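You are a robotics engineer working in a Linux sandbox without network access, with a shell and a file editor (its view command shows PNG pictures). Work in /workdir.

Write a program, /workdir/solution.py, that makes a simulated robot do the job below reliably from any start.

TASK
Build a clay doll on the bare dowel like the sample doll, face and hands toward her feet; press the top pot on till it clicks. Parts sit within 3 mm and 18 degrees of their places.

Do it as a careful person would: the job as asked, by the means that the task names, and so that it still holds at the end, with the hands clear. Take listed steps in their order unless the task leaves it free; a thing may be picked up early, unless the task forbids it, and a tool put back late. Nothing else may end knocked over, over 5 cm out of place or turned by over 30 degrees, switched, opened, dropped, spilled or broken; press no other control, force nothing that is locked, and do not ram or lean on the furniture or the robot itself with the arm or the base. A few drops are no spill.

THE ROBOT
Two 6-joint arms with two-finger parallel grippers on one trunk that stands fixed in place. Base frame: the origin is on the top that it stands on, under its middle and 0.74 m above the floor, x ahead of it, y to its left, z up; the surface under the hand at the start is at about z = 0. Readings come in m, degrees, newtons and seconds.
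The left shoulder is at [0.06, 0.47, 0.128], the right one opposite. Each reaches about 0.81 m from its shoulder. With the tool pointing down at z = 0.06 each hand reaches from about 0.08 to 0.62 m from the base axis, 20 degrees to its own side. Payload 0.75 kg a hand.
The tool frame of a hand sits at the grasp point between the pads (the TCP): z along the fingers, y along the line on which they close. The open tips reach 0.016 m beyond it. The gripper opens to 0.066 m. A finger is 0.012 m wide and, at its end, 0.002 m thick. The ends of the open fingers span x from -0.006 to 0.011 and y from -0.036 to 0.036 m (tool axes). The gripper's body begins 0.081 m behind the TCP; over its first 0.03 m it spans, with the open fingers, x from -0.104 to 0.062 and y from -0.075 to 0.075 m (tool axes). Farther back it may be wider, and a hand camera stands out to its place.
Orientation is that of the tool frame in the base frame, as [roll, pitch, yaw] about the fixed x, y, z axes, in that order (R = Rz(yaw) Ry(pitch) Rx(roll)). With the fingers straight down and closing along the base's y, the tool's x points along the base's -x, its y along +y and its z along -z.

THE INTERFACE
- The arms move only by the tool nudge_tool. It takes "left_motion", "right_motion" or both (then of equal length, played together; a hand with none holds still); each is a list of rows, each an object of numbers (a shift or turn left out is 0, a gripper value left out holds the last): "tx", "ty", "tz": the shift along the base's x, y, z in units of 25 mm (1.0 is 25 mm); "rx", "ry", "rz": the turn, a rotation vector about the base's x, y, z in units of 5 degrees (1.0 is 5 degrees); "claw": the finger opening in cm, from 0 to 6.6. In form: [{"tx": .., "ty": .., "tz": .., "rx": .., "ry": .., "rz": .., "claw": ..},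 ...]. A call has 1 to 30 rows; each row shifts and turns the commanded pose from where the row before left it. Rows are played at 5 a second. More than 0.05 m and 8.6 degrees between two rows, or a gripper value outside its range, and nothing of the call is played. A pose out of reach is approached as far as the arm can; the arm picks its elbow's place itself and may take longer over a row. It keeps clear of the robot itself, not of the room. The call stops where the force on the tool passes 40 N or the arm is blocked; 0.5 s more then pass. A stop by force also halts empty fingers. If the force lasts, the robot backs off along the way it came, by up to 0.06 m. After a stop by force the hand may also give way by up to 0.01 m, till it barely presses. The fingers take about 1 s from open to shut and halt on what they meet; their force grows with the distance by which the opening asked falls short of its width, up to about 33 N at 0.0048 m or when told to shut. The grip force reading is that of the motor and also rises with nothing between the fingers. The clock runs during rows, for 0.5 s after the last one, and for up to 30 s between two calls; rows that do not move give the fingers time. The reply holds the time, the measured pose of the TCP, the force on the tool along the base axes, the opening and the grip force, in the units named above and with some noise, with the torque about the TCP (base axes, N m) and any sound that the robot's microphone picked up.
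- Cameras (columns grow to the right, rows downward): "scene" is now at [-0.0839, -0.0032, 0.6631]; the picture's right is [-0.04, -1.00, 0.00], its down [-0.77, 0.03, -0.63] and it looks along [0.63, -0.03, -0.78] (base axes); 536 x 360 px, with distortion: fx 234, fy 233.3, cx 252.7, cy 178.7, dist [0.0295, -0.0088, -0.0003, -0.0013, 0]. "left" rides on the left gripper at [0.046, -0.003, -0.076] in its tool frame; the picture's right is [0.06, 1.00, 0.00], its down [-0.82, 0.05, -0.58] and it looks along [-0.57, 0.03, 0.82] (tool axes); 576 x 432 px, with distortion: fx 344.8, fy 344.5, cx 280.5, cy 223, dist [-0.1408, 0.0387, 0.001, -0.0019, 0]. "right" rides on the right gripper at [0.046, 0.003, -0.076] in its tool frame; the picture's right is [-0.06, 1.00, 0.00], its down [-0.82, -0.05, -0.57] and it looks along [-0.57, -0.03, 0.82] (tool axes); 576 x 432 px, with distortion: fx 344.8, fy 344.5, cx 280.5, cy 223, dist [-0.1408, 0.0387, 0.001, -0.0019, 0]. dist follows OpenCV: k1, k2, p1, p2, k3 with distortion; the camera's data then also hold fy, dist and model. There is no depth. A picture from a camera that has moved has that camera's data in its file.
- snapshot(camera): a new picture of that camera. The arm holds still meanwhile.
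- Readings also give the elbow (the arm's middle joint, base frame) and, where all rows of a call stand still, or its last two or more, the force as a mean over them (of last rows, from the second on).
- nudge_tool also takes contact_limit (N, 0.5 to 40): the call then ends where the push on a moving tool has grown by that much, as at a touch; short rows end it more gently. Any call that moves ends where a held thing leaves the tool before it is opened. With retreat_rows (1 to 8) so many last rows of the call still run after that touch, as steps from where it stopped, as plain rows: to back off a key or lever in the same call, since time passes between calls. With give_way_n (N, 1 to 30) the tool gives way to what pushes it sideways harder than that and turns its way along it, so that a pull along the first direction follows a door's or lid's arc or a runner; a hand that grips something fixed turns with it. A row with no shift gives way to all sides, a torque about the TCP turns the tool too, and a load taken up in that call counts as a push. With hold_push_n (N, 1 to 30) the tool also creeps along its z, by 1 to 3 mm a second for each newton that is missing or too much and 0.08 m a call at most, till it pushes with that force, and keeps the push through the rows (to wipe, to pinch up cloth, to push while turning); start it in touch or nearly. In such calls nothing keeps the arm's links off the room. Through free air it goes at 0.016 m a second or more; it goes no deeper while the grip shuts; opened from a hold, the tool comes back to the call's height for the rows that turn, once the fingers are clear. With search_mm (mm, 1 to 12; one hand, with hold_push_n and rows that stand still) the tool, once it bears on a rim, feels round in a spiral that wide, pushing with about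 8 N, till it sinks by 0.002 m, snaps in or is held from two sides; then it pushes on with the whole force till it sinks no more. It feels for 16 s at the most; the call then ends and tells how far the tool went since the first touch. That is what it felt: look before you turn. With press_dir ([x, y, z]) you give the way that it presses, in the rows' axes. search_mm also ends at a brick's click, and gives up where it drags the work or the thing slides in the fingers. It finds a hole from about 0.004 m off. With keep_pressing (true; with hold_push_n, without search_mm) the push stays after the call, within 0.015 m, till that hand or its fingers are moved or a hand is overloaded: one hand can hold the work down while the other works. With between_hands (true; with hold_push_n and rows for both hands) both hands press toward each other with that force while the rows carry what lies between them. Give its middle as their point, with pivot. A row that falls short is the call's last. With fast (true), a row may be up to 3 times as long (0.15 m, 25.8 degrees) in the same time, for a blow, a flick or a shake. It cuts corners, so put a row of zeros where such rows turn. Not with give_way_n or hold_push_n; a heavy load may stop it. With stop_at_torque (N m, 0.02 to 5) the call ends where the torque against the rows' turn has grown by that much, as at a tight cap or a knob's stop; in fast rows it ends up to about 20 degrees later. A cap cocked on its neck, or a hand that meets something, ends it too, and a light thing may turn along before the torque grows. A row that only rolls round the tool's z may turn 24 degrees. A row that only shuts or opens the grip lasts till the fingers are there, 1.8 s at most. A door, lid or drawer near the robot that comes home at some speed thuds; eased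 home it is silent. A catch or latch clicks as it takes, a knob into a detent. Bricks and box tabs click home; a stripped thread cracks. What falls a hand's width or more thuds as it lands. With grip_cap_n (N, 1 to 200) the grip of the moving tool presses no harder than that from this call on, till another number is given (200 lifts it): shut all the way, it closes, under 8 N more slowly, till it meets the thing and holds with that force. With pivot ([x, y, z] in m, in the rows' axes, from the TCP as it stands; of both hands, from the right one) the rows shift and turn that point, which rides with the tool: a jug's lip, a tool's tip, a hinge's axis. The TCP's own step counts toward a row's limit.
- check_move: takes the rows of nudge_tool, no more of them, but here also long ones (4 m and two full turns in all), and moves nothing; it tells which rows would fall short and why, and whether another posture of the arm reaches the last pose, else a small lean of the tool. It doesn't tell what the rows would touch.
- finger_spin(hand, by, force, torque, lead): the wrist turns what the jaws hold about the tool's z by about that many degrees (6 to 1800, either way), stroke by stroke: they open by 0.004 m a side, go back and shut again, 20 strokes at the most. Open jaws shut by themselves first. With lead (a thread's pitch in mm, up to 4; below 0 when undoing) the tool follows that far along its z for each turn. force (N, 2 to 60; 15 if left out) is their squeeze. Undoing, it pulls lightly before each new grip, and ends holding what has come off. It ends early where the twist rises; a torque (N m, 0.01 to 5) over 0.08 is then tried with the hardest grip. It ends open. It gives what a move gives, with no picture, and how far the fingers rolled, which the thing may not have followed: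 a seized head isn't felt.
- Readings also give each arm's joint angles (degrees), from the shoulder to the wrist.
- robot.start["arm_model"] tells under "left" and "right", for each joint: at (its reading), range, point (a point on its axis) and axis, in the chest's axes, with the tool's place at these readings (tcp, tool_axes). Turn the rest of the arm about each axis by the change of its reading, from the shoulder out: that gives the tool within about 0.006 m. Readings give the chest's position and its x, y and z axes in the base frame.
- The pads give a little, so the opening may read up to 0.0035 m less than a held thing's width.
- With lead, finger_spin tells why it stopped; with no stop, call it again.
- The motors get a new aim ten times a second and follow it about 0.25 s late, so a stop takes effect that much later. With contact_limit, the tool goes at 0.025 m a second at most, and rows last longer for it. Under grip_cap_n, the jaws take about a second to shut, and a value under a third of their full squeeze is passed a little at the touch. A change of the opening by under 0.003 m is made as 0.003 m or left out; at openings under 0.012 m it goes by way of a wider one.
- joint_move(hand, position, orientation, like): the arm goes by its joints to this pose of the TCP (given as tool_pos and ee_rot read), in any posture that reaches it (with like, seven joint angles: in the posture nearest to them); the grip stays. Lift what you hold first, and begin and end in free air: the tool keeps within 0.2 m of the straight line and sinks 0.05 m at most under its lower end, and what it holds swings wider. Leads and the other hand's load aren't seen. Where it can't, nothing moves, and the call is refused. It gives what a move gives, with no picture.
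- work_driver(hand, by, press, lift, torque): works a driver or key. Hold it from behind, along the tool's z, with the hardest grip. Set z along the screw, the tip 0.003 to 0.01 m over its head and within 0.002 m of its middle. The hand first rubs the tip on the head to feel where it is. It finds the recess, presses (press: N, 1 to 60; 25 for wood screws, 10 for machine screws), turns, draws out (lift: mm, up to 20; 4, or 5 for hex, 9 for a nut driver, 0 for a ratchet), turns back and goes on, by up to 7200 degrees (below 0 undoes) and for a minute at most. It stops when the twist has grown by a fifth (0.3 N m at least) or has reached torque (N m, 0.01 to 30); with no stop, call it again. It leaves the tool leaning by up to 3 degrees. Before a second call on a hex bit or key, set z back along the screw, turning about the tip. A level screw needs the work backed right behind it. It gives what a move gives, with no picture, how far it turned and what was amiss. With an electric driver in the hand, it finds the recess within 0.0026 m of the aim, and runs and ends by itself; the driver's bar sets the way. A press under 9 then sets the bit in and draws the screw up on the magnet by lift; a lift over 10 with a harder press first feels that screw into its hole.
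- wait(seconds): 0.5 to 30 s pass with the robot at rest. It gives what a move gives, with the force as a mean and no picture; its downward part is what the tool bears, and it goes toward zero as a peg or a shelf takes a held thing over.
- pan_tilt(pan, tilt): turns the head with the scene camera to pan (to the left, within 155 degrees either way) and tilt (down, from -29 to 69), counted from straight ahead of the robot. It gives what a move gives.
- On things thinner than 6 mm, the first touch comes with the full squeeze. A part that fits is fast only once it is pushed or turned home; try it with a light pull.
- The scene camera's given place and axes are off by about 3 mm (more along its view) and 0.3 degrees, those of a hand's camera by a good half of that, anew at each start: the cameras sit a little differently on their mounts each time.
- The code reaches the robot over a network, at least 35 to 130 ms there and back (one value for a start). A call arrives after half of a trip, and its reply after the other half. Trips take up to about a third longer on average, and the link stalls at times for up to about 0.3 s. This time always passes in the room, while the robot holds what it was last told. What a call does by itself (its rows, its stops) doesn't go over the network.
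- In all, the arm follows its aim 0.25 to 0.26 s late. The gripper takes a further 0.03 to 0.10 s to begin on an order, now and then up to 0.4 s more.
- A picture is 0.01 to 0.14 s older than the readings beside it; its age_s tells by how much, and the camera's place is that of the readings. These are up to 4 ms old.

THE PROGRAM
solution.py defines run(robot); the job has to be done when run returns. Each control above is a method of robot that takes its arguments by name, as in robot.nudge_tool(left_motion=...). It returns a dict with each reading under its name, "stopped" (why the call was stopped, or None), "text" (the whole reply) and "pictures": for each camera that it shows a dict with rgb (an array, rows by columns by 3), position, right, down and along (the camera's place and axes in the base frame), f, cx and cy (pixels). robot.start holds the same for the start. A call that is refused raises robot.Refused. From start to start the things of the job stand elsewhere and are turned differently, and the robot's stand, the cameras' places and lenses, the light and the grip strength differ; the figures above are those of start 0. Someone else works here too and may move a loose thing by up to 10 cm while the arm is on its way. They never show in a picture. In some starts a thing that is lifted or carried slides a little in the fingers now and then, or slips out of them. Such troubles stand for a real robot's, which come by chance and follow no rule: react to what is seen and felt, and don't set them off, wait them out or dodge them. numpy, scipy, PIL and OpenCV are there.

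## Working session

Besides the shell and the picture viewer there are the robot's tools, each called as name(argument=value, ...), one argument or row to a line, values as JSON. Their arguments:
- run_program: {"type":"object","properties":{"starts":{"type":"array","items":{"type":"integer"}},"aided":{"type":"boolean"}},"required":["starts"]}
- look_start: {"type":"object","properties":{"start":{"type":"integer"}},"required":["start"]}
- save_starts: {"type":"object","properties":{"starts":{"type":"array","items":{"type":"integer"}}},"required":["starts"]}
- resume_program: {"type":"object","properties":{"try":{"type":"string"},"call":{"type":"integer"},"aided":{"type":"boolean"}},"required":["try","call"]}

Start 0 reads:
time: 0.0
left_tool_pos: [0.3384, 0.1003, 0.2254]
left_ee_rot: [178.9, -0.8, 179.6]
left_contact_force: [-0.6, 0.8, 0.0]
left_torque: [-0.01, 0.02, -0.03]
left_grip_width: 0.066
left_gripper_force: 0.0
left_joint angles: [53.0, 22.6, 0.0, 59.2, 0.0, 99.5, 52.6]
left_elbow: [0.162, 0.334, 0.3819]
right_tool_pos: [0.308, -0.1739, 0.29]
right_ee_rot: [-179.1, -0.6, -179.8]
right_contact_force: [-0.6, -0.8, 0.5]
right_torque: [-0.05, 0.0, 0.02]
right_grip_width: 0.066
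right_gripper_force: 0.0
right_joint angles: [50.1, 7.6, 0.0, 68.4, 0.0, 105.0, 49.9]
right_elbow: [0.1229, -0.3941, 0.4169]
chest position: [0.0001, -0.0001, 0.128]
chest axes: [[1.0, 0.0, 0.0], [0.0, 1.0, 0.0], [0.0, 0.0, 1.0]]
head pan, tilt: [-2.4, 50.8]
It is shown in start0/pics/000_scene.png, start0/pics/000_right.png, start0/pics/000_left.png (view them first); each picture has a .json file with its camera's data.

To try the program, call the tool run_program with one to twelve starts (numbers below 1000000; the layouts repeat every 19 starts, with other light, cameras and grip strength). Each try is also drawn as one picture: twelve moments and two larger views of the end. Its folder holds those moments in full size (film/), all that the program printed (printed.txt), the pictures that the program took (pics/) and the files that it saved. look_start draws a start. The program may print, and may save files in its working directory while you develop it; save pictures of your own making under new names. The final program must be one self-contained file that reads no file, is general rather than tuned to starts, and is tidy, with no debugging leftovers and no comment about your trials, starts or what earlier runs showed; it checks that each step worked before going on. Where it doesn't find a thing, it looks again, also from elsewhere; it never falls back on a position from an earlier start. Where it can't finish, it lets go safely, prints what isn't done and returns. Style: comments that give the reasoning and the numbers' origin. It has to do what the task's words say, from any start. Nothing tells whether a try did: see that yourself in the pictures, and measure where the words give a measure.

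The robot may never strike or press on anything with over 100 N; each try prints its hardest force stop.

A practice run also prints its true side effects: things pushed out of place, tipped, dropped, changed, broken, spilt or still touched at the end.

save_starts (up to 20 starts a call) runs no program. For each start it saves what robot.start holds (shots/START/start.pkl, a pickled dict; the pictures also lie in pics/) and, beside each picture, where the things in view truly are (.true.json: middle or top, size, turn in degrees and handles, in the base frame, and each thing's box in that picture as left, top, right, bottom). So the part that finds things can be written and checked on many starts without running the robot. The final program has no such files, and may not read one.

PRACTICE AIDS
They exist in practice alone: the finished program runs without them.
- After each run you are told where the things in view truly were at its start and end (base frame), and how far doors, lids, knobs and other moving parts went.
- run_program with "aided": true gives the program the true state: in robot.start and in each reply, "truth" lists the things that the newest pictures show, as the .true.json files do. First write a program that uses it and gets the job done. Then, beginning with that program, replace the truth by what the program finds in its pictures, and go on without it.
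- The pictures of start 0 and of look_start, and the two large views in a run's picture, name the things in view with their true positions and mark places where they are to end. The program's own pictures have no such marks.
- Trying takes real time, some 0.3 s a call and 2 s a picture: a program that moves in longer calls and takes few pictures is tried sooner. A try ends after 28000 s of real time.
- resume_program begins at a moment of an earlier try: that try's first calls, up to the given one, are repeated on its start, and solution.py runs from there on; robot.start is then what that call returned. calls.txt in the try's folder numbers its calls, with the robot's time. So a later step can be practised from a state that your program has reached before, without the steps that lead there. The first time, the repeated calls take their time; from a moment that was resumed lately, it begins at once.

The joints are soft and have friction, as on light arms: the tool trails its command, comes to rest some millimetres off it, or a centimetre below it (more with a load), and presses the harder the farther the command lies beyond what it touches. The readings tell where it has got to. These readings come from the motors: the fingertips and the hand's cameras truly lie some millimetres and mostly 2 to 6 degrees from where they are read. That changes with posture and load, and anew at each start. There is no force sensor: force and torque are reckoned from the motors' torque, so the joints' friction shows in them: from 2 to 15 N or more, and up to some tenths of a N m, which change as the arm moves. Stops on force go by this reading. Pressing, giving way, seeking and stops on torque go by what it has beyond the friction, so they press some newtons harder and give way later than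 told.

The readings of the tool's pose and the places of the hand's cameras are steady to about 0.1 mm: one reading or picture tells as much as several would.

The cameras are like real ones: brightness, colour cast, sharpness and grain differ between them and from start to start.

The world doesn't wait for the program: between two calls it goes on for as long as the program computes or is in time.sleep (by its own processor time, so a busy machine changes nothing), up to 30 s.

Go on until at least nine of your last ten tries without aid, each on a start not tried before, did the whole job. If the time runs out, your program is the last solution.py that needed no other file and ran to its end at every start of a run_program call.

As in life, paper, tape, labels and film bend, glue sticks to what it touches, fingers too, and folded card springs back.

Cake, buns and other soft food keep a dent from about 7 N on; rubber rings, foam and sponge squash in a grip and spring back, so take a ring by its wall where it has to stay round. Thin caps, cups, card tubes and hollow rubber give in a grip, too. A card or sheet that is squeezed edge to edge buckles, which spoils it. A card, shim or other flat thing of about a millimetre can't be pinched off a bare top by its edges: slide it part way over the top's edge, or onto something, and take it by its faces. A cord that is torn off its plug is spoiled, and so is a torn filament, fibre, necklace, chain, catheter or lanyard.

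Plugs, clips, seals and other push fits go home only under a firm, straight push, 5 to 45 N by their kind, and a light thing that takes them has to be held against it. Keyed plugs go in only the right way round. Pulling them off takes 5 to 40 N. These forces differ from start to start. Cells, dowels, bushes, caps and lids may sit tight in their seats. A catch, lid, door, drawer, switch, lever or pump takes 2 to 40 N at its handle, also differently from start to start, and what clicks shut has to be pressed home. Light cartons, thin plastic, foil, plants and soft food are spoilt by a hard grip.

```bash
cd /workdir; ls -laR . | head -60; cat start0/pics/*.json; nproc; free -g; python3 -c "import cv2, scipy, numpy; print(cv2.__version__, scipy.__version__, numpy.__version__)"
```

```text
.:
total 16
drwxr-xr-x  4 agent agent 4096 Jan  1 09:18 .
drwxr-xr-x 22 root  root  4096 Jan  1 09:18 ..
drwxr-xr-x  2 agent agent 4096 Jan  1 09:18 pics
drwxr-xr-x  3 agent agent 4096 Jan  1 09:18 start0

./pics:
total 8
drwxr-xr-x 2 agent agent 4096 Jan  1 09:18 .
drwxr-xr-x 4 agent agent 4096 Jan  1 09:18 ..

./start0:
total 12
drwxr-xr-x 3 agent agent 4096 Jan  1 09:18 .
drwxr-xr-x 4 agent agent 4096 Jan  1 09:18 ..
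drwxr-xr-x 2 agent agent 4096 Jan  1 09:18 pics

./start0/pics:
total 848
drwxr-xr-x 2 agent agent   4096 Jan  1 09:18 .
drwxr-xr-x 3 agent agent   4096 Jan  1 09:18 ..
-rw-r--r-- 1 agent agent    276 Jan  1  1970 000_left.json
-rw-r--r-- 1 agent agent 283525 Jan  1  1970 000_left.png
-rw-r--r-- 1 agent agent    277 Jan  1  1970 000_right.json
-rw-r--r-- 1 agent agent 286435 Jan  1  1970 000_right.png
-rw-r--r-- 1 agent agent    280 Jan  1  1970 000_scene.json
-rw-r--r-- 1 agent agent 274393 Jan  1  1970 000_scene.png
{"position": [0.2928, 0.0974, 0.3026], "right": [-0.0529, 0.9984, 0.0194], "down": [0.8244, 0.0327, 0.5651], "along": [0.5636, 0.0459, -0.8249], "f": 344.8, "cx": 280.5, "cy": 223.0, "fy": 344.5, "dist": [-0.1408, 0.0387, 0.001, -0.0019, 0], "model": "radial", "age_s": 0.047}{"position": [0.263, -0.1701, 0.3667], "right": [0.0572, 0.9983, -0.0154], "down": [0.8226, -0.0384, 0.5672], "along": [0.5657, -0.0451, -0.8235], "f": 344.8, "cx": 280.5, "cy": 223.0, "fy": 344.5, "dist": [-0.1408, 0.0387, 0.001, -0.0019, 0], "model": "radial", "age_s": 0.02}{"position": [-0.0839, -0.0032, 0.6631], "right": [-0.0425, -0.9991, 0.0], "down": [-0.7743, 0.0329, -0.6319], "along": [0.6314, -0.0268, -0.775], "f": 234.0, "cx": 252.7, "cy": 178.7, "fy": 233.3, "dist": [0.0295, -0.0088, -0.0003, -0.0013, 0], "model": "radial", "age_s": 0.043}2
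               total        used        free      shared  buff/cache   available
Mem:               3           0           3           0           0           3
Swap:              0           0           0
4.12.0 1.16.1 2.3.5
```

View /workdir/start0/pics/000_scene.png

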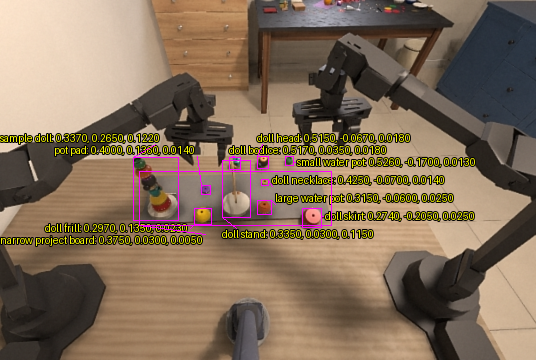

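View /workdir/start0/pics/000_left.png

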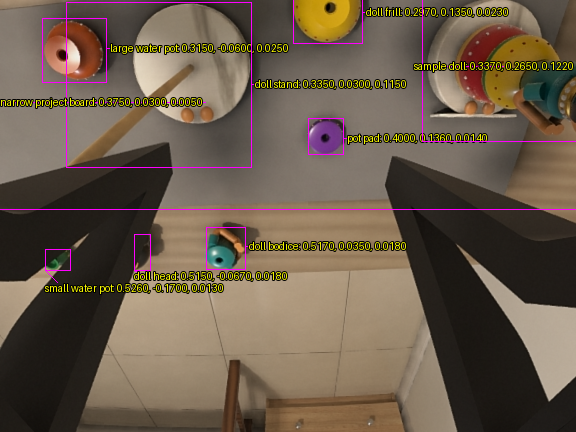

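View /workdir/start0/pics/000_right.png

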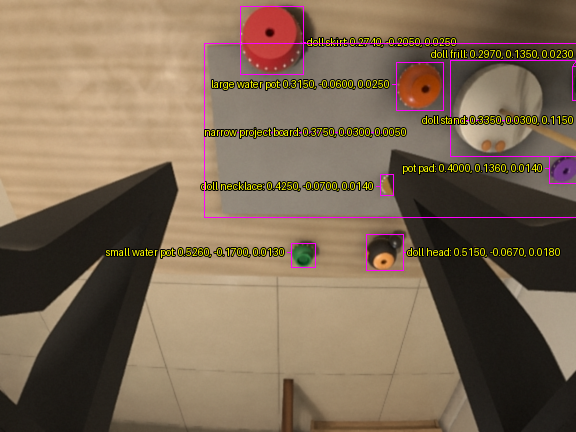

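save_starts(
  starts=[0,1,2,3,4,5,6,7,8,9,10,11,12,13,14,15,16,17,18],
)

```text
shots/0: start.pkl, pics/000_scene.true.json, pics/000_right.true.json, pics/000_left.true.json
shots/1: start.pkl, pics/000_scene.true.json, pics/000_right.true.json, pics/000_left.true.json
shots/2: start.pkl, pics/000_scene.true.json, pics/000_right.true.json, pics/000_left.true.json
shots/3: start.pkl, pics/000_scene.true.json, pics/000_right.true.json, pics/000_left.true.json
shots/4: start.pkl, pics/000_scene.true.json, pics/000_right.true.json, pics/000_left.true.json
shots/5: start.pkl, pics/000_scene.true.json, pics/000_right.true.json, pics/000_left.true.json
shots/6: start.pkl, pics/000_scene.true.json, pics/000_right.true.json, pics/000_left.true.json
shots/7: start.pkl, pics/000_scene.true.json, pics/000_right.true.json, pics/000_left.true.json
shots/8: start.pkl, pics/000_scene.true.json, pics/000_right.true.json, pics/000_left.true.json
shots/9: start.pkl, pics/000_scene.true.json, pics/000_right.true.json, pics/000_left.true.json
shots/10: start.pkl, pics/000_scene.true.json, pics/000_right.true.json, pics/000_left.true.json
shots/11: start.pkl, pics/000_scene.true.json, pics/000_right.true.json, pics/000_left.true.json
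shots/12: start.pkl, pics/000_scene.true.json, pics/000_right.true.json, pics/000_left.true.json
shots/13: start.pkl, pics/000_scene.true.json, pics/000_right.true.json, pics/000_left.true.json
shots/14: start.pkl, pics/000_scene.true.json, pics/000_right.true.json, pics/000_left.true.json
shots/15: start.pkl, pics/000_scene.true.json, pics/000_right.true.json, pics/000_left.true.json
shots/16: start.pkl, pics/000_scene.true.json, pics/000_right.true.json, pics/000_left.true.json
shots/17: start.pkl, pics/000_scene.true.json, pics/000_right.true.json, pics/000_left.true.json
shots/18: start.pkl, pics/000_scene.true.json, pics/000_right.true.json, pics/000_left.true.json
```

look_start(
  start=1,
)

```text
time: 0.0
left_tool_pos: [0.3269, 0.1336, 0.2261]
left_ee_rot: [179.1, -0.8, 179.7]
left_contact_force: [-0.5, 0.2, 0.1]
left_torque: [-0.01, 0.0, -0.01]
left_grip_width: 0.0659
left_gripper_force: 0.0
left_joint angles: [51.6, 14.9, 0.0, 70.8, 0.0, 95.6, 51.2]
left_elbow: [0.1442, 0.3649, 0.4029]
right_tool_pos: [0.2921, -0.1991, 0.2974]
right_ee_rot: [-179.1, -0.8, -179.7]
right_contact_force: [0.3, 0.4, 0.4]
right_torque: [-0.01, -0.03, -0.02]
right_grip_width: 0.0659
right_gripper_force: 0.2
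right_joint angles: [49.4, 1.9, 0.0, 74.3, 0.1, 105.0, 49.0]
right_elbow: [0.105, -0.4171, 0.4259]
chest position: [-0.0001, 0.0, 0.1279]
chest axes: [[1.0, 0.0, 0.0], [0.0, 1.0, 0.0], [0.0, 0.0, 1.0]]
head pan, tilt: [-15.5, 60.4]
pictures: runs/002_start1/pics/000_scene.png, runs/002_start1/pics/000_right.png, runs/002_start1/pics/000_left.png
```

```bash
cd /workdir; cat shots/0/pics/000_scene.true.json; echo; ls shots/0 shots/0/pics; python3 -c "
import pickle
d=pickle.load(open('shots/0/start.pkl','rb'))
for k,v in d.items():
    if k=='pictures':
        for c,p in v.items():
            print(c,{a:(b.shape if hasattr(b,'shape') and a=='rgb' else b) for a,b in p.items()})
    else: print(k,repr(v))
"; pip list 2>/dev/null
```

```text
{"time_s": 0.0, "things": [{"name": "doll skirt", "centre": [0.274, -0.205, 0.025], "size": [0.058, 0.058, 0.034], "yaw": -47.0, "tilt": 18, "foot_top_z": [-0.004, 0.054], "box": [302, 208, 321, 227]}, {"name": "doll frill", "centre": [0.297, 0.135, 0.023], "size": [0.049, 0.049, 0.028], "yaw": 88.0, "tilt": 0, "foot_top_z": [0.009, 0.037], "box": [194, 208, 211, 224]}, {"name": "doll bodice", "centre": [0.517, 0.035, 0.018], "size": [0.052, 0.043, 0.036], "yaw": -155.0, "tilt": 0, "foot_top_z": [0.0, 0.036], "box": [229, 157, 240, 169]}, {"name": "doll necklace", "centre": [0.425, -0.07, 0.014], "size": [0.025, 0.025, 0.009], "yaw": 90.0, "tilt": 0, "foot_top_z": [0.009, 0.018], "box": [261, 179, 268, 185]}, {"name": "doll head", "centre": [0.515, -0.067, 0.018], "size": [0.039, 0.052, 0.036], "yaw": 49.0, "tilt": 0, "foot_top_z": [0.0, 0.036], "box": [257, 156, 268, 168]}, {"name": "pot pad", "centre": [0.4, 0.136, 0.014], "size": [0.03, 0.03, 0.009], "yaw": 106.0, "tilt": 0, "foot_top_z": [0.009, 0.018], "box": [201, 185, 210, 194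]}, {"name": "large water pot", "centre": [0.315, -0.06, 0.025], "size": [0.043, 0.043, 0.032], "yaw": 28.0, "tilt": 0, "foot_top_z": [0.009, 0.041], "box": [257, 200, 271, 214]}, {"name": "small water pot", "centre": [0.526, -0.17, 0.013], "size": [0.03, 0.03, 0.025], "yaw": 158.0, "tilt": 0, "foot_top_z": [0.0, 0.025], "box": [285, 156, 293, 165]}, {"name": "doll stand", "centre": [0.335, 0.03, 0.115], "size": [0.09, 0.09, 0.213], "yaw": 90.0, "tilt": 0, "foot_top_z": [0.009, 0.222], "box": [222, 160, 250, 217]}, {"name": "sample doll", "centre": [0.337, 0.265, 0.122], "size": [0.09, 0.095, 0.226], "yaw": 90.0, "tilt": 0, "foot_top_z": [0.009, 0.235], "box": [133, 157, 178, 220]}, {"name": "narrow project board", "centre": [0.375, 0.03, 0.005], "size": [0.6, 0.19, 0.009], "yaw": 90.0, "tilt": 0, "foot_top_z": [0.0, 0.009], "box": [139, 171, 331, 225]}]}
shots/0:
pics
start.pkl

shots/0/pics:
000_left.json
000_left.png
000_left.true.json
000_right.json
000_right.png
000_right.true.json
000_scene.json
000_scene.png
000_scene.true.json
stopped None
text 'time: 0.0\nleft_tool_pos: [0.3384, 0.1003, 0.2254]\nleft_ee_rot: [178.9, -0.8, 179.6]\nleft_contact_force: [-0.6, 0.8, 0.0]\nleft_torque: [-0.01, 0.02, -0.03]\nleft_grip_width: 0.066\nleft_gripper_force: 0.0\nleft_joint angles: [53.0, 22.6, 0.0, 59.2, 0.0, 99.5, 52.6]\nleft_elbow: [0.162, 0.334, 0.3819]\nright_tool_pos: [0.308, -0.1739, 0.29]\nright_ee_rot: [-179.1, -0.6, -179.8]\nright_contact_force: [-0.6, -0.8, 0.5]\nright_torque: [-0.05, 0.0, 0.02]\nright_grip_width: 0.066\nright_gripper_force: 0.0\nright_joint angles: [50.1, 7.6, 0.0, 68.4, 0.0, 105.0, 49.9]\nright_elbow: [0.1229, -0.3941, 0.4169]\nchest position: [0.0001, -0.0001, 0.128]\nchest axes: [[1.0, 0.0, 0.0], [0.0, 1.0, 0.0], [0.0, 0.0, 1.0]]\nhead pan, tilt: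 [-2.4, 50.8]'
time 0.0
left_tool_pos [0.3384, 0.1003, 0.2254]
left_ee_rot [178.9, -0.8, 179.6]
left_contact_force [-0.6, 0.8, 0.0]
left_torque [-0.01, 0.02, -0.03]
left_grip_width 0.066
left_gripper_force 0.0
left_joint angles [53.0, 22.6, 0.0, 59.2, 0.0, 99.5, 52.6]
left_elbow [0.162, 0.334, 0.3819]
right_tool_pos [0.308, -0.1739, 0.29]
right_ee_rot [-179.1, -0.6, -179.8]
right_contact_force [-0.6, -0.8, 0.5]
right_torque [-0.05, 0.0, 0.02]
right_grip_width 0.066
right_gripper_force 0.0
right_joint angles [50.1, 7.6, 0.0, 68.4, 0.0, 105.0, 49.9]
right_elbow [0.1229, -0.3941, 0.4169]
chest position [0.0001, -0.0001, 0.128]
chest axes [[1.0, 0.0, 0.0], [0.0, 1.0, 0.0], [0.0, 0.0, 1.0]]
head pan, tilt [-2.4, 50.8]
scene {'position': array([-0.0839, -0.0032,  0.6631]), 'right': array([-0.0425, -0.9991,  0.    ]), 'down': array([-0.7743,  0.0329, -0.6319]), 'along': array([ 0.6314, -0.0268, -0.775 ]), 'f': 234.0, 'cx': 252.7, 'cy': 178.7, 'fy': 233.3, 'dist': array([ 0.0295, -0.0088, -0.0003, -0.0013,  0.    ]), 'model': 'radial', 'age_s': 0.043, 'rgb': (360, 536, 3)}
right {'position': array([ 0.263 , -0.1701,  0.3667]), 'right': array([ 0.0572,  0.9983, -0.0154]), 'down': array([ 0.8226, -0.0384,  0.5672]), 'along': array([ 0.5657, -0.0451, -0.8235]), 'f': 344.8, 'cx': 280.5, 'cy': 223.0, 'fy': 344.5, 'dist': array([-0.1408,  0.0387,  0.001 , -0.0019,  0.    ]), 'model': 'radial', 'age_s': 0.02, 'rgb': (432, 576, 3)}
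left {'position': array([0.2928, 0.0974, 0.3026]), 'right': array([-0.0529,  0.9984,  0.0194]), 'down': array([0.8244, 0.0327, 0.5651]), 'along': array([ 0.5636,  0.0459, -0.8249]), 'f': 344.8, 'cx': 280.5, 'cy': 223.0, 'fy': 344.5, 'dist': array([-0.1408,  0.0387,  0.001 , -0.0019,  0.    ]), 'model': 'radial', 'age_s': 0.047, 'rgb': (432, 576, 3)}
arm_model {'left': {'at': [53.02, 22.62, 0.0, 59.19, 0.01, 99.53, 52.61], 'range': [[-175.0, 175.0], [-104.0, 70.0], [0.0, 0.0], [2.0, 178.0], [-175.0, 175.0], [-105.0, 126.0], [-175.0, 175.0]], 'point': [[0.06, 0.47, -0.048], [0.06, 0.47, 0.0], [0.06, 0.47, 0.0], [0.1625, 0.3339, 0.2541], [0.2815, 0.1758, 0.2826], [0.3411, 0.0967, 0.2968], [0.3396, 0.0987, 0.1921]], 'axis': [[0.0, 0.0, -1.0], [0.7988, 0.6015, 0.0], [0.0, 0.0, 0.0], [0.7988, 0.6015, 0.0], [-0.5954, 0.7907, -0.1426], [0.7989, 0.6015, -0.0002], [0.0142, -0.0184, 0.9997]], 'slides': [False, False, False, False, False, False, False], 'tcp': [0.3383, 0.1004, 0.0972], 'tool_axes': [[-0.9999, 0.0064, 0.0135], [0.0066, 0.9998, 0.0183], [-0.0134, 0.0184, -0.9997]]}, 'right': {'at': [50.11, 7.64, 0.0, 68.41, -0.04, 105.04, 49.88], 'range': [[-175.0, 175.0], [-104.0, 70.0], [0.0, 0.0], [2.0, 178.0], [-175.0, 175.0], [-105.0, 126.0], [-175.0, 175.0]], 'point': [[0.06, -0.47, -0.048], [0.06, -0.47, 0.0], [0.06, -0.47, 0.0], [0.1234, -0.3941, 0.2895], [0.2479, -0.2452, 0.3377], [0.3101, -0.1707, 0.3618], [0.3089, -0.1723, 0.2571]], 'axis': [[0.0, 0.0, 1.0], [-0.7673, 0.6413, 0.0], [0.0, 0.0, 0.0], [-0.7673, 0.6413, 0.0], [0.6224, 0.7446, 0.2411], [-0.7671, 0.6415, -0.0007], [-0.0117, -0.0151, -0.9998]], 'slides': [False, False, False, False, False, False, False], 'tcp': [0.3079, -0.1738, 0.1621], 'tool_axes': [[-0.9999, -0.0029, 0.0109], [-0.0031, 0.9999, -0.015], [-0.0109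, -0.0151, -0.9998]]}}
```

View /workdir/runs/002_start1/pics/000_scene.png

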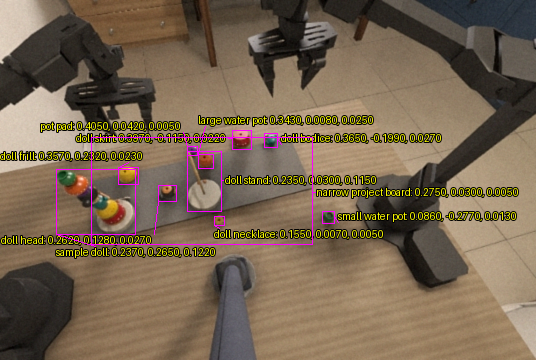

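```bash
cd /workdir; cat > tab.py <<'E'
import json,glob,pickle
for s in range(19):
    T={}
    for c in ['scene','left','right']:
        for t in json.load(open(f'shots/{s}/pics/000_{c}.true.json'))['things']:
            T.setdefault(t['name'],t)
    d=pickle.load(open(f'shots/{s}/start.pkl','rb'))
    print('== start',s,d['left_tool_pos'],d['right_tool_pos'],d['head pan, tilt'],d['chest position'], d['pictures']['scene']['position'], d['pictures']['scene']['f'],d['pictures']['left']['f'],d['pictures']['scene']['rgb'].shape,d['pictures']['left']['rgb'].shape)
    for n,t in T.items():
        print('  %-22s'%n,t['centre'],t['size'],t['yaw'],t['tilt'],t['foot_top_z'],{k:v for k,v in t.items() if k not in('name','centre','size','yaw','tilt','foot_top_z','box')} or '')
E
python3 tab.py
```

```text
== start 0 [0.3384, 0.1003, 0.2254] [0.308, -0.1739, 0.29] [-2.4, 50.8] [0.0001, -0.0001, 0.128] [-0.0839 -0.0032  0.6631] 234.0 344.8 (360, 536, 3) (432, 576, 3)
  doll skirt             [0.274, -0.205, 0.025] [0.058, 0.058, 0.034] -47.0 18 [-0.004, 0.054] 
  doll frill             [0.297, 0.135, 0.023] [0.049, 0.049, 0.028] 88.0 0 [0.009, 0.037] 
  doll bodice            [0.517, 0.035, 0.018] [0.052, 0.043, 0.036] -155.0 0 [0.0, 0.036] 
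  doll necklace          [0.425, -0.07, 0.014] [0.025, 0.025, 0.009] 90.0 0 [0.009, 0.018] 
  doll head              [0.515, -0.067, 0.018] [0.039, 0.052, 0.036] 49.0 0 [0.0, 0.036] 
  pot pad                [0.4, 0.136, 0.014] [0.03, 0.03, 0.009] 106.0 0 [0.009, 0.018] 
  large water pot        [0.315, -0.06, 0.025] [0.043, 0.043, 0.032] 28.0 0 [0.009, 0.041] 
  small water pot        [0.526, -0.17, 0.013] [0.03, 0.03, 0.025] 158.0 0 [0.0, 0.025] 
  doll stand             [0.335, 0.03, 0.115] [0.09, 0.09, 0.213] 90.0 0 [0.009, 0.222] 
  sample doll            [0.337, 0.265, 0.122] [0.09, 0.095, 0.226] 90.0 0 [0.009, 0.235] 
  narrow project board   [0.375, 0.03, 0.005] [0.6, 0.19, 0.009] 90.0 0 [0.0, 0.009] 
== start 1 [0.3269, 0.1336, 0.2261] [0.2921, -0.1991, 0.2974] [-15.5, 60.4] [-0.0001, 0.0, 0.1279] [-0.0962 -0.0177  0.6511] 255.0 344.8 (360, 536, 3) (432, 576, 3)
  doll skirt             [0.397, -0.115, 0.022] [0.058, 0.058, 0.034] 69.0 10 [-0.002, 0.045] 
  doll frill             [0.357, 0.232, 0.023] [0.049, 0.049, 0.028] 121.0 0 [0.009, 0.037] 
  doll bodice            [0.365, -0.199, 0.027] [0.052, 0.043, 0.036] 116.0 0 [0.009, 0.045] 
  doll necklace          [0.155, 0.007, 0.005] [0.025, 0.025, 0.009] -85.0 0 [0.0, 0.009] 
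  doll head              [0.262, 0.128, 0.027] [0.039, 0.052, 0.036] 33.0 0 [0.009, 0.045] 
  pot pad                [0.405, 0.042, 0.005] [0.03, 0.03, 0.009] -69.0 0 [0.0, 0.009] 
  large water pot        [0.343, 0.008, 0.025] [0.043, 0.043, 0.032] -77.0 0 [0.009, 0.041] 
  small water pot        [0.086, -0.277, 0.013] [0.03, 0.03, 0.025] -113.0 0 [0.0, 0.025] 
  sample doll            [0.237, 0.265, 0.122] [0.09, 0.095, 0.226] 90.0 0 [0.009, 0.235] 
  doll stand             [0.235, 0.03, 0.115] [0.09, 0.09, 0.213] 90.0 0 [0.009, 0.222] 
  narrow project board   [0.275, 0.03, 0.005] [0.6, 0.19, 0.009] 90.0 0 [0.0, 0.009] 
== start 2 [0.3944, 0.4717, 0.2022] [0.2825, -0.3094, 0.3318] [-5.3, 56.1] [0.0, -0.0001, 0.1281] [-0.0893 -0.0066  0.6562] 213.6 344.8 (360, 536, 3) (432, 576, 3)
  doll skirt             [0.132, -0.267, 0.017] [0.058, 0.058, 0.034] -162.0 0 [0.0, 0.034] 
  doll frill             [0.102, 0.063, 0.014] [0.049, 0.049, 0.028] 169.0 0 [0.0, 0.028] 
  doll bodice            [0.401, -0.351, 0.018] [0.052, 0.043, 0.036] -42.0 0 [0.0, 0.036] 
  doll necklace          [0.349, -0.025, 0.014] [0.025, 0.025, 0.009] 78.0 0 [0.009, 0.018] 
  doll head              [0.115, -0.026, 0.018] [0.039, 0.052, 0.036] -1.0 0 [0.0, 0.036] 
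  pot pad                [0.355, -0.199, 0.014] [0.03, 0.03, 0.009] 176.0 0 [0.009, 0.018] 
  large water pot        [0.23, -0.17, 0.025] [0.043, 0.043, 0.032] 90.0 0 [0.009, 0.041] 
  small water pot        [0.123, -0.143, 0.013] [0.03, 0.03, 0.025] 33.0 0 [0.0, 0.025] 
  sample doll            [0.237, 0.165, 0.122] [0.09, 0.095, 0.226] 90.0 0 [0.009, 0.235] 
  doll stand             [0.235, -0.07, 0.115] [0.09, 0.09, 0.213] 90.0 0 [0.009, 0.222] 
  narrow project board   [0.275, -0.07, 0.005] [0.6, 0.19, 0.009] 90.0 0 [0.0, 0.009] 
== start 3 [0.3952, 0.4687, 0.2426] [0.3587, -0.3766, 0.2496] [-10.9, 65.2] [-0.0, -0.0001, 0.128] [-0.1007 -0.0115  0.6457] 275.2 344.8 (360, 536, 3) (432, 576, 3)
  doll skirt             [0.106, -0.061, 0.017] [0.058, 0.058, 0.034] -78.0 0 [0.0, 0.034] 
  doll frill             [0.279, -0.139, 0.023] [0.049, 0.049, 0.028] 156.0 0 [0.009, 0.037] 
  doll bodice            [0.077, -0.165, 0.018] [0.052, 0.043, 0.036] -180.0 0 [0.0, 0.036] 
  doll necklace          [0.348, -0.011, 0.014] [0.025, 0.025, 0.009] 148.0 0 [0.009, 0.018] 
  doll head              [0.263, -0.218, 0.027] [0.039, 0.052, 0.036] -47.0 0 [0.009, 0.045] 
  pot pad                [0.14, -0.188, 0.005] [0.03, 0.03, 0.009] 126.0 0 [0.0, 0.009] 
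  large water pot        [0.355, -0.126, 0.025] [0.043, 0.043, 0.032] 159.0 0 [0.009, 0.041] 
  small water pot        [0.415, -0.282, 0.013] [0.03, 0.03, 0.025] -70.0 0 [0.0, 0.025] 
  sample doll            [0.238, 0.215, 0.122] [0.09, 0.095, 0.226] 90.0 0 [0.009, 0.235] 
  doll stand             [0.235, -0.02, 0.115] [0.09, 0.09, 0.213] 90.0 0 [0.009, 0.222] 
  narrow project board   [0.275, -0.02, 0.005] [0.6, 0.19, 0.009] 90.0 0 [0.0, 0.009] 
== start 4 [0.3419, 0.0846, 0.2246] [0.3334, -0.251, 0.2626] [-28.1, 56.1] [0.0, -0.0, 0.1281] [-0.0973 -0.0334  0.6561] 246.4 344.8 (360, 536, 3) (432, 576, 3)
  doll skirt             [0.259, -0.165, 0.022] [0.058, 0.058, 0.034] 62.0 11 [-0.002, 0.047] 
  doll frill             [0.527, -0.116, 0.014] [0.049, 0.049, 0.028] 168.0 0 [0.0, 0.028] 
  doll bodice            [0.407, -0.151, 0.027] [0.052, 0.043, 0.036] 32.0 0 [0.009, 0.045] 
  doll necklace          [0.292, -0.073, 0.014] [0.025, 0.025, 0.009] 135.0 0 [0.009, 0.018] 
  doll head              [0.228, 0.062, 0.018] [0.039, 0.052, 0.036] 130.0 0 [0.0, 0.036] 
  pot pad                [0.525, -0.187, 0.005] [0.03, 0.03, 0.009] -138.0 0 [0.0, 0.009] 
  large water pot        [0.361, -0.063, 0.025] [0.043, 0.043, 0.032] -93.0 0 [0.009, 0.041] 
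  small water pot        [0.165, -0.152, 0.013] [0.03, 0.03, 0.025] 104.0 0 [0.0, 0.025] 
  doll stand             [0.335, 0.03, 0.115] [0.09, 0.09, 0.213] 90.0 0 [0.009, 0.222] 
  narrow project board   [0.375, 0.03, 0.005] [0.6, 0.19, 0.009] 90.0 0 [0.0, 0.009] 
  sample doll            [0.338, 0.265, 0.122] [0.09, 0.095, 0.226] 90.0 0 [0.009, 0.235] 
== start 5 [0.3329, 0.1165, 0.2258] [0.3066, -0.1768, 0.2927] [1.8, 61.5] [-0.0, 0.0001, 0.1279] [-0.0951  0.0021  0.6498] 281.2 344.8 (360, 536, 3) (432, 576, 3)
  doll skirt             [0.327, 0.08, 0.025] [0.058, 0.058, 0.034] -169.0 18 [-0.002, 0.051] 
  doll frill             [0.042, 0.123, 0.014] [0.049, 0.049, 0.028] -150.0 0 [0.0, 0.028] 
  doll bodice            [0.285, -0.251, 0.027] [0.052, 0.043, 0.036] -145.0 0 [0.009, 0.045] 
  doll necklace          [0.275, -0.07, 0.014] [0.025, 0.025, 0.009] 90.0 0 [0.009, 0.018] 
  doll head              [0.305, 0.187, 0.027] [0.039, 0.052, 0.036] 51.0 0 [0.009, 0.045] 
  pot pad                [0.37, -0.009, 0.005] [0.03, 0.03, 0.009] -117.0 0 [0.0, 0.009] 
  large water pot        [0.18, -0.07, 0.025] [0.043, 0.043, 0.032] 90.0 0 [0.009, 0.041] 
  small water pot        [0.212, -0.132, 0.022] [0.03, 0.03, 0.025] -7.0 0 [0.009, 0.034] 
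  sample doll            [0.188, 0.265, 0.122] [0.09, 0.095, 0.226] 90.0 0 [0.009, 0.235] 
  narrow project board   [0.225, 0.03, 0.005] [0.6, 0.19, 0.009] 90.0 0 [0.0, 0.009] 
  doll stand             [0.185, 0.03, 0.115] [0.09, 0.09, 0.213] 90.0 0 [0.009, 0.222] 
== start 6 [0.3487, 0.0594, 0.2591] [0.3345, -0.2505, 0.2496] [-11.8, 53.1] [0.0, 0.0001, 0.1278] [-0.0875 -0.0152  0.66  ] 264.8 344.8 (360, 536, 3) (432, 576, 3)
  doll skirt             [0.242, -0.253, 0.017] [0.058, 0.058, 0.034] 13.0 0 [0.0, 0.034] 
  doll frill             [0.46, 0.204, 0.023] [0.049, 0.049, 0.028] -123.0 0 [0.009, 0.037] 
  doll bodice            [0.499, -0.206, 0.02] [0.052, 0.043, 0.036] -54.0 82 [-0.016, 0.055] 
  doll necklace          [0.427, 0.0, 0.014] [0.025, 0.025, 0.009] -74.0 0 [0.009, 0.018] 
  doll head              [0.5, -0.095, 0.018] [0.039, 0.052, 0.036] -15.0 0 [0.0, 0.036] 
  pot pad                [0.521, -0.01, 0.005] [0.03, 0.03, 0.009] 102.0 0 [0.0, 0.009] 
  large water pot        [0.351, -0.074, 0.025] [0.043, 0.043, 0.032] -53.0 0 [0.009, 0.041] 
  small water pot        [0.346, -0.218, 0.022] [0.03, 0.03, 0.025] -2.0 0 [0.009, 0.034] 
  doll stand             [0.335, 0.03, 0.115] [0.09, 0.09, 0.213] 90.0 0 [0.009, 0.222] 
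  narrow project board   [0.375, 0.03, 0.005] [0.6, 0.19, 0.009] 90.0 0 [0.0, 0.009] 
  sample doll            [0.338, 0.265, 0.122] [0.09, 0.095, 0.226] 90.0 0 [0.009, 0.235] 
== start 7 [0.3493, 0.0468, 0.2242] [0.3078, -0.1725, 0.2686] [-25.4, 58.9] [0.0002, -0.0001, 0.128] [-0.0987 -0.0291  0.6528] 215.4 344.8 (360, 536, 3) (432, 576, 3)
  doll skirt             [0.386, -0.142, 0.023] [0.058, 0.058, 0.034] 89.0 13 [0.0, 0.046] 
  doll frill             [0.119, 0.025, 0.014] [0.049, 0.049, 0.028] 52.0 0 [0.0, 0.028] 
  doll bodice            [0.314, -0.238, 0.027] [0.052, 0.043, 0.036] 131.0 0 [0.009, 0.045] 
  doll necklace          [0.34, -0.041, 0.014] [0.025, 0.025, 0.009] -161.0 0 [0.009, 0.018] 
  doll head              [0.407, 0.112, 0.018] [0.039, 0.052, 0.036] -69.0 0 [0.0, 0.036] 
  pot pad                [0.116, -0.124, 0.005] [0.03, 0.03, 0.009] 6.0 0 [0.0, 0.009] 
  large water pot        [0.23, -0.07, 0.025] [0.043, 0.043, 0.032] 90.0 0 [0.009, 0.041] 
  small water pot        [0.248, -0.14, 0.022] [0.03, 0.03, 0.025] 5.0 0 [0.009, 0.034] 
  doll stand             [0.235, 0.03, 0.115] [0.09, 0.09, 0.213] 90.0 0 [0.009, 0.222] 
  narrow project board   [0.275, 0.03, 0.005] [0.6, 0.19, 0.009] 90.0 0 [0.0, 0.009] 
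  sample doll            [0.238, 0.265, 0.122] [0.09, 0.095, 0.226] 90.0 0 [0.009, 0.235] 
== start 8 [0.341, 0.0885, 0.2251] [0.3278, -0.2592, 0.2542] [3.1, 64.4] [0.0002, -0.0001, 0.1279] [-0.0986  0.0033  0.6466] 275.7 344.8 (360, 536, 3) (432, 576, 3)
  doll skirt             [0.134, -0.14, 0.026] [0.058, 0.058, 0.034] -173.0 0 [0.009, 0.043] 
  doll frill             [0.362, 0.112, 0.014] [0.049, 0.049, 0.028] 47.0 0 [0.0, 0.028] 
  doll bodice            [0.022, -0.157, 0.018] [0.052, 0.043, 0.036] -57.0 0 [0.0, 0.036] 
  doll necklace          [0.294, -0.05, 0.014] [0.025, 0.025, 0.009] 180.0 0 [0.009, 0.018] 
  doll head              [0.253, 0.119, 0.027] [0.039, 0.052, 0.036] -98.0 0 [0.009, 0.045] 
  pot pad                [0.373, -0.042, 0.005] [0.03, 0.03, 0.009] -138.0 0 [0.0, 0.009] 
  large water pot        [0.085, 0.015, 0.016] [0.043, 0.043, 0.032] -102.0 0 [0.0, 0.032] 
  small water pot        [0.251, -0.243, 0.022] [0.03, 0.03, 0.025] 20.0 0 [0.009, 0.034] 
  narrow project board   [0.225, 0.03, 0.005] [0.6, 0.19, 0.009] 90.0 0 [0.0, 0.009] 
  doll stand             [0.185, 0.03, 0.115] [0.09, 0.09, 0.213] 90.0 0 [0.009, 0.222] 
  sample doll            [0.188, 0.265, 0.122] [0.09, 0.095, 0.226] 90.0 0 [0.009, 0.235] 
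== start 9 [0.3219, 0.1467, 0.2582] [0.3187, -0.1516, 0.2684] [0.2, 60.9] [-0.0001, -0.0001, 0.1281] [-9.440e-02  2.000e-04  6.506e-01] 275.5 344.8 (360, 536, 3) (432, 576, 3)
  doll skirt             [0.117, -0.076, 0.017] [0.058, 0.058, 0.034] 73.0 0 [0.0, 0.034] 
  doll frill             [0.432, -0.132, 0.02] [0.049, 0.049, 0.028] -171.0 16 [-0.001, 0.041] 
  doll bodice            [0.196, -0.017, 0.018] [0.052, 0.043, 0.036] 91.0 0 [0.0, 0.036] 
  doll necklace          [0.366, -0.079, 0.014] [0.025, 0.025, 0.009] 37.0 0 [0.009, 0.018] 
  doll head              [0.463, 0.15, 0.018] [0.039, 0.052, 0.036] 43.0 0 [0.0, 0.036] 
  pot pad                [0.455, 0.033, 0.005] [0.03, 0.03, 0.009] 21.0 0 [0.0, 0.009] 
  large water pot        [0.28, -0.07, 0.025] [0.043, 0.043, 0.032] 90.0 0 [0.009, 0.041] 
  small water pot        [0.414, -0.213, 0.022] [0.03, 0.03, 0.025] 92.0 0 [0.009, 0.034] 
  sample doll            [0.288, 0.265, 0.122] [0.09, 0.095, 0.226] 90.0 0 [0.009, 0.235] 
  doll stand             [0.285, 0.03, 0.115] [0.09, 0.09, 0.213] 90.0 0 [0.009, 0.222] 
  narrow project board   [0.325, 0.03, 0.005] [0.6, 0.19, 0.009] 90.0 0 [0.0, 0.009] 
== start 10 [0.3428, 0.0816, 0.2249] [0.3584, -0.2143, 0.2265] [4.2, 56.8] [-0.0, -0.0001, 0.128] [-0.0899  0.0051  0.6554] 252.9 344.8 (360, 536, 3) (432, 576, 3)
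  doll skirt             [0.525, 0.081, 0.017] [0.058, 0.058, 0.034] 115.0 0 [0.0, 0.034] 
  doll frill             [0.35, 0.13, 0.023] [0.049, 0.049, 0.028] -156.0 0 [0.009, 0.037] 
  doll bodice            [0.211, -0.113, 0.018] [0.052, 0.043, 0.036] 97.0 0 [0.0, 0.036] 
  doll necklace          [0.433, 0.008, 0.014] [0.025, 0.025, 0.009] 108.0 0 [0.009, 0.018] 
  doll head              [0.443, -0.085, 0.027] [0.039, 0.052, 0.036] 0.0 0 [0.009, 0.045] 
  pot pad                [0.437, 0.115, 0.014] [0.03, 0.03, 0.009] -135.0 0 [0.009, 0.018] 
  large water pot        [0.365, -0.076, 0.025] [0.043, 0.043, 0.032] 29.0 0 [0.009, 0.041] 
  small water pot        [0.502, -0.267, 0.013] [0.03, 0.03, 0.025] -81.0 0 [0.0, 0.025] 
  doll stand             [0.335, 0.03, 0.115] [0.09, 0.09, 0.213] 90.0 0 [0.009, 0.222] 
  narrow project board   [0.375, 0.03, 0.005] [0.6, 0.19, 0.009] 90.0 0 [0.0, 0.009] 
  sample doll            [0.338, 0.265, 0.122] [0.09, 0.095, 0.226] 90.0 0 [0.009, 0.235] 
== start 11 [0.33, 0.1254, 0.2477] [0.3069, -0.1753, 0.2703] [-0.1, 63.3] [-0.0002, 0.0001, 0.1282] [-0.0971 -0.      0.6478] 242.2 344.8 (360, 536, 3) (432, 576, 3)
  doll skirt             [0.37, -0.029, 0.017] [0.058, 0.058, 0.034] -58.0 0 [0.0, 0.034] 
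  doll frill             [0.295, 0.111, 0.023] [0.049, 0.049, 0.028] -170.0 0 [0.009, 0.037] 
  doll bodice            [0.306, -0.222, 0.027] [0.052, 0.043, 0.036] -1.0 0 [0.009, 0.045] 
  doll necklace          [0.275, -0.07, 0.014] [0.025, 0.025, 0.009] 90.0 0 [0.009, 0.018] 
  doll head              [0.294, 0.216, 0.027] [0.039, 0.052, 0.036] -90.0 0 [0.009, 0.045] 
  pot pad                [0.08, 0.047, 0.005] [0.03, 0.03, 0.009] 6.0 0 [0.0, 0.009] 
  large water pot        [0.215, -0.069, 0.025] [0.043, 0.043, 0.032] 36.0 0 [0.009, 0.041] 
  small water pot        [0.313, -0.116, 0.022] [0.03, 0.03, 0.025] -90.0 0 [0.009, 0.034] 
  sample doll            [0.188, 0.265, 0.122] [0.09, 0.095, 0.226] 90.0 0 [0.009, 0.235] 
  narrow project board   [0.225, 0.03, 0.005] [0.6, 0.19, 0.009] 90.0 0 [0.0, 0.009] 
  doll stand             [0.185, 0.03, 0.115] [0.09, 0.09, 0.213] 90.0 0 [0.009, 0.222] 
== start 12 [0.3969, 0.4713, 0.3016] [0.3675, -0.4049, 0.3084] [-30.8, 54.6] [0.0, -0.0001, 0.1279] [-0.0977 -0.0371  0.6581] 243.9 344.8 (360, 536, 3) (432, 576, 3)
  doll skirt             [0.372, -0.257, 0.017] [0.058, 0.058, 0.034] -21.0 0 [0.0, 0.034] 
  doll frill             [0.201, 0.066, 0.023] [0.049, 0.049, 0.028] 65.0 0 [0.009, 0.037] 
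  doll bodice            [0.145, -0.266, 0.027] [0.052, 0.043, 0.036] -113.0 0 [0.009, 0.045] 
  doll necklace          [0.106, -0.059, 0.005] [0.025, 0.025, 0.009] 113.0 0 [0.0, 0.009] 
  doll head              [0.306, -0.059, 0.027] [0.039, 0.052, 0.036] 135.0 0 [0.009, 0.045] 
  pot pad                [0.246, -0.215, 0.014] [0.03, 0.03, 0.009] -32.0 0 [0.009, 0.018] 
  large water pot        [0.164, -0.16, 0.025] [0.043, 0.043, 0.032] 33.0 0 [0.009, 0.041] 
  small water pot        [0.131, -0.357, 0.022] [0.03, 0.03, 0.025] -106.0 0 [0.009, 0.034] 
  sample doll            [0.188, 0.165, 0.122] [0.09, 0.095, 0.226] 90.0 0 [0.009, 0.235] 
== start 13 [0.2866, 0.0256, 0.2247] [0.3214, -0.2676, 0.2514] [-15.7, 56.3] [-0.0, -0.0001, 0.1279] [-0.0919 -0.0192  0.6561] 279.6 344.8 (360, 536, 3) (432, 576, 3)
  doll skirt             [0.161, -0.16, 0.022] [0.058, 0.058, 0.034] -74.0 12 [-0.002, 0.047] 
  doll frill             [0.418, -0.036, 0.014] [0.049, 0.049, 0.028] 33.0 0 [0.0, 0.028] 
  doll bodice            [0.36, -0.321, 0.027] [0.052, 0.043, 0.036] -33.0 0 [0.009, 0.045] 
  doll necklace          [0.158, -0.088, 0.005] [0.025, 0.025, 0.009] 50.0 0 [0.0, 0.009] 
  doll head              [0.43, 0.155, 0.018] [0.039, 0.052, 0.036] 3.0 0 [0.0, 0.036] 
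  pot pad                [0.418, -0.154, 0.005] [0.03, 0.03, 0.009] 114.0 0 [0.0, 0.009] 
  large water pot        [0.268, -0.109, 0.025] [0.043, 0.043, 0.032] 146.0 0 [0.009, 0.041] 
  small water pot        [0.089, -0.213, 0.013] [0.03, 0.03, 0.025] 136.0 0 [0.0, 0.025] 
  doll stand             [0.235, -0.02, 0.115] [0.09, 0.09, 0.213] 90.0 0 [0.009, 0.222] 
  narrow project board   [0.275, -0.02, 0.005] [0.6, 0.19, 0.009] 90.0 0 [0.0, 0.009] 
  sample doll            [0.238, 0.215, 0.122] [0.09, 0.095, 0.226] 90.0 0 [0.009, 0.235] 
== start 14 [0.3509, 0.0337, 0.2238] [0.3608, -0.3071, 0.2269] [-9.3, 59.7] [0.0002, 0.0, 0.1281] [-0.0939 -0.0108  0.6519] 236.7 344.8 (360, 536, 3) (432, 576, 3)
  doll skirt             [0.459, -0.239, 0.017] [0.058, 0.058, 0.034] 105.0 0 [0.0, 0.034] 
  doll frill             [0.413, 0.102, 0.023] [0.049, 0.049, 0.028] -152.0 0 [0.009, 0.037] 
  doll bodice            [0.475, -0.111, 0.018] [0.052, 0.043, 0.036] -101.0 0 [0.0, 0.036] 
  doll necklace          [0.401, 0.009, 0.014] [0.025, 0.025, 0.009] -77.0 0 [0.009, 0.018] 
  doll head              [0.219, 0.131, 0.018] [0.039, 0.052, 0.036] -100.0 2 [0.0, 0.037] 
  pot pad                [0.285, -0.183, 0.014] [0.03, 0.03, 0.009] -97.0 0 [0.009, 0.018] 
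  large water pot        [0.212, -0.13, 0.019] [0.043, 0.043, 0.032] 124.0 16 [-0.005, 0.042] 
  small water pot        [0.465, -0.02, 0.013] [0.03, 0.03, 0.025] -165.0 0 [0.0, 0.025] 
  doll stand             [0.285, -0.02, 0.115] [0.09, 0.09, 0.213] 90.0 0 [0.009, 0.222] 
  narrow project board   [0.325, -0.02, 0.005] [0.6, 0.19, 0.009] 90.0 0 [0.0, 0.009] 
  sample doll            [0.288, 0.215, 0.122] [0.09, 0.095, 0.226] 90.0 0 [0.009, 0.235] 
== start 15 [0.3397, 0.0981, 0.2621] [0.3312, -0.2554, 0.2589] [-3.5, 59.5] [-0.0001, -0.0001, 0.128] [-0.0929 -0.0041  0.6521] 285.0 344.8 (360, 536, 3) (432, 576, 3)
  doll skirt             [0.256, -0.163, 0.026] [0.058, 0.058, 0.034] 72.0 0 [0.009, 0.043] 
  doll frill             [0.168, -0.03, 0.014] [0.049, 0.049, 0.028] 171.0 0 [0.0, 0.028] 
  doll bodice            [0.345, -0.187, 0.027] [0.052, 0.043, 0.036] -69.0 0 [0.009, 0.045] 
  doll necklace          [0.377, -0.032, 0.014] [0.025, 0.025, 0.009] 78.0 0 [0.009, 0.018] 
  doll head              [0.463, 0.101, 0.018] [0.039, 0.052, 0.036] -48.0 0 [0.0, 0.036] 
  pot pad                [0.454, -0.125, 0.005] [0.03, 0.03, 0.009] 111.0 0 [0.0, 0.009] 
  large water pot        [0.28, -0.07, 0.025] [0.043, 0.043, 0.032] 90.0 0 [0.009, 0.041] 
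  small water pot        [0.483, 0.006, 0.013] [0.03, 0.03, 0.025] 97.0 0 [0.0, 0.025] 
  sample doll            [0.288, 0.265, 0.122] [0.09, 0.095, 0.226] 90.0 0 [0.009, 0.235] 
  doll stand             [0.285, 0.03, 0.115] [0.09, 0.09, 0.213] 90.0 0 [0.009, 0.222] 
  narrow project board   [0.325, 0.03, 0.005] [0.6, 0.19, 0.009] 90.0 0 [0.0, 0.009] 
== start 16 [0.2836, 0.0525, 0.2665] [0.3665, -0.2691, 0.227] [-8.9, 57.4] [-0.0, -0.0, 0.1281] [-0.0913 -0.0108  0.6546] 252.1 344.8 (360, 536, 3) (432, 576, 3)
  doll skirt             [0.18, -0.15, 0.026] [0.058, 0.058, 0.034] 90.0 0 [0.009, 0.043] 
  doll frill             [0.326, -0.085, 0.022] [0.049, 0.049, 0.028] -158.0 22 [-0.003, 0.046] 
  doll bodice            [0.365, -0.289, 0.018] [0.052, 0.043, 0.036] -59.0 0 [0.0, 0.036] 
  doll necklace          [0.305, 0.062, 0.014] [0.025, 0.025, 0.009] 78.0 0 [0.009, 0.018] 
  doll head              [0.143, 0.136, 0.027] [0.039, 0.052, 0.036] 14.0 0 [0.009, 0.045] 
  pot pad                [0.066, -0.228, 0.005] [0.03, 0.03, 0.009] -164.0 0 [0.0, 0.009] 
  large water pot        [0.18, -0.07, 0.025] [0.043, 0.043, 0.032] 90.0 0 [0.009, 0.041] 
  small water pot        [0.379, -0.188, 0.013] [0.03, 0.03, 0.025] -22.0 0 [0.0, 0.025] 
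  doll stand             [0.185, 0.03, 0.115] [0.09, 0.09, 0.213] 90.0 0 [0.009, 0.222] 
  narrow project board   [0.225, 0.03, 0.005] [0.6, 0.19, 0.009] 90.0 0 [0.0, 0.009] 
  sample doll            [0.187, 0.265, 0.122] [0.09, 0.095, 0.226] 90.0 0 [0.009, 0.235] 
== start 17 [0.341, 0.0904, 0.2249] [0.3128, -0.1631, 0.267] [-15.6, 61.3] [0.0001, -0.0001, 0.128] [-0.0972 -0.0174  0.6501] 233.2 344.8 (360, 536, 3) (432, 576, 3)
  doll skirt             [0.442, -0.148, 0.022] [0.058, 0.058, 0.034] 47.0 11 [-0.002, 0.047] 
  doll frill             [0.353, 0.123, 0.023] [0.049, 0.049, 0.028] -149.0 0 [0.009, 0.037] 
  doll bodice            [0.281, -0.2, 0.027] [0.052, 0.043, 0.036] -35.0 0 [0.009, 0.045] 
  doll necklace          [0.331, -0.106, 0.014] [0.025, 0.025, 0.009] -2.0 0 [0.009, 0.018] 
  doll head              [0.47, 0.097, 0.018] [0.039, 0.052, 0.036] 34.0 0 [0.0, 0.036] 
  pot pad                [0.092, -0.12, 0.005] [0.03, 0.03, 0.009] 86.0 0 [0.0, 0.009] 
  large water pot        [0.397, -0.045, 0.025] [0.043, 0.043, 0.032] -87.0 0 [0.009, 0.041] 
  small water pot        [0.469, -0.04, 0.013] [0.03, 0.03, 0.025] 113.0 0 [0.0, 0.025] 
  sample doll            [0.288, 0.215, 0.122] [0.09, 0.095, 0.226] 90.0 0 [0.009, 0.235] 
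  doll stand             [0.285, -0.02, 0.115] [0.09, 0.09, 0.213] 90.0 0 [0.009, 0.222] 
  narrow project board   [0.325, -0.02, 0.005] [0.6, 0.19, 0.009] 90.0 0 [0.0, 0.009] 
== start 18 [0.3961, 0.4681, 0.2632] [0.3427, -0.4443, 0.2694] [-16.4, 68.8] [0.0001, 0.0, 0.1277] [-0.1063 -0.0157  0.6421] 260.5 344.8 (360, 536, 3) (432, 576, 3)
  doll skirt             [0.365, -0.207, 0.017] [0.058, 0.058, 0.034] 171.0 0 [0.0, 0.034] 
  doll frill             [0.164, 0.092, 0.023] [0.049, 0.049, 0.028] -41.0 0 [0.009, 0.037] 
  doll bodice            [0.14, -0.303, 0.027] [0.052, 0.043, 0.036] -40.0 0 [0.009, 0.045] 
  doll necklace          [0.283, 0.011, 0.014] [0.025, 0.025, 0.009] -99.0 0 [0.009, 0.018] 
  doll head              [0.048, -0.111, 0.018] [0.039, 0.052, 0.036] -87.0 0 [0.0, 0.036] 
  pot pad                [0.386, -0.051, 0.005] [0.03, 0.03, 0.009] -118.0 0 [0.0, 0.009] 
  large water pot        [0.219, -0.113, 0.025] [0.043, 0.043, 0.032] 164.0 0 [0.009, 0.041] 
  small water pot        [0.365, -0.108, 0.013] [0.03, 0.03, 0.025] -105.0 0 [0.0, 0.025] 
  sample doll            [0.187, 0.215, 0.122] [0.09, 0.095, 0.226] 90.0 0 [0.009, 0.235] 
```

```bash
cd /workdir; cat > mont.py <<'E'
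import pickle,cv2,numpy as np
for g in range(0,19,6):
    ims=[]
    for s in range(g,min(g+6,19)):
        d=pickle.load(open(f'shots/{s}/start.pkl','rb'))
        im=d['pictures']['scene']['rgb'][:,:,::-1].copy()
        im=cv2.resize(im,None,fx=1.5,fy=1.5,interpolation=cv2.INTER_CUBIC)
        cv2.putText(im,str(s),(5,25),0,1,(0,255,0),2)
        ims.append(im)
    while len(ims)<6: ims.append(ims[0]*0)
    cv2.imwrite(f'/tmp/m{g}.png',np.vstack([np.hstack(ims[i:i+2]) for i in (0,2,4)]))
E
python3 mont.py
```

```text
(no output)
```

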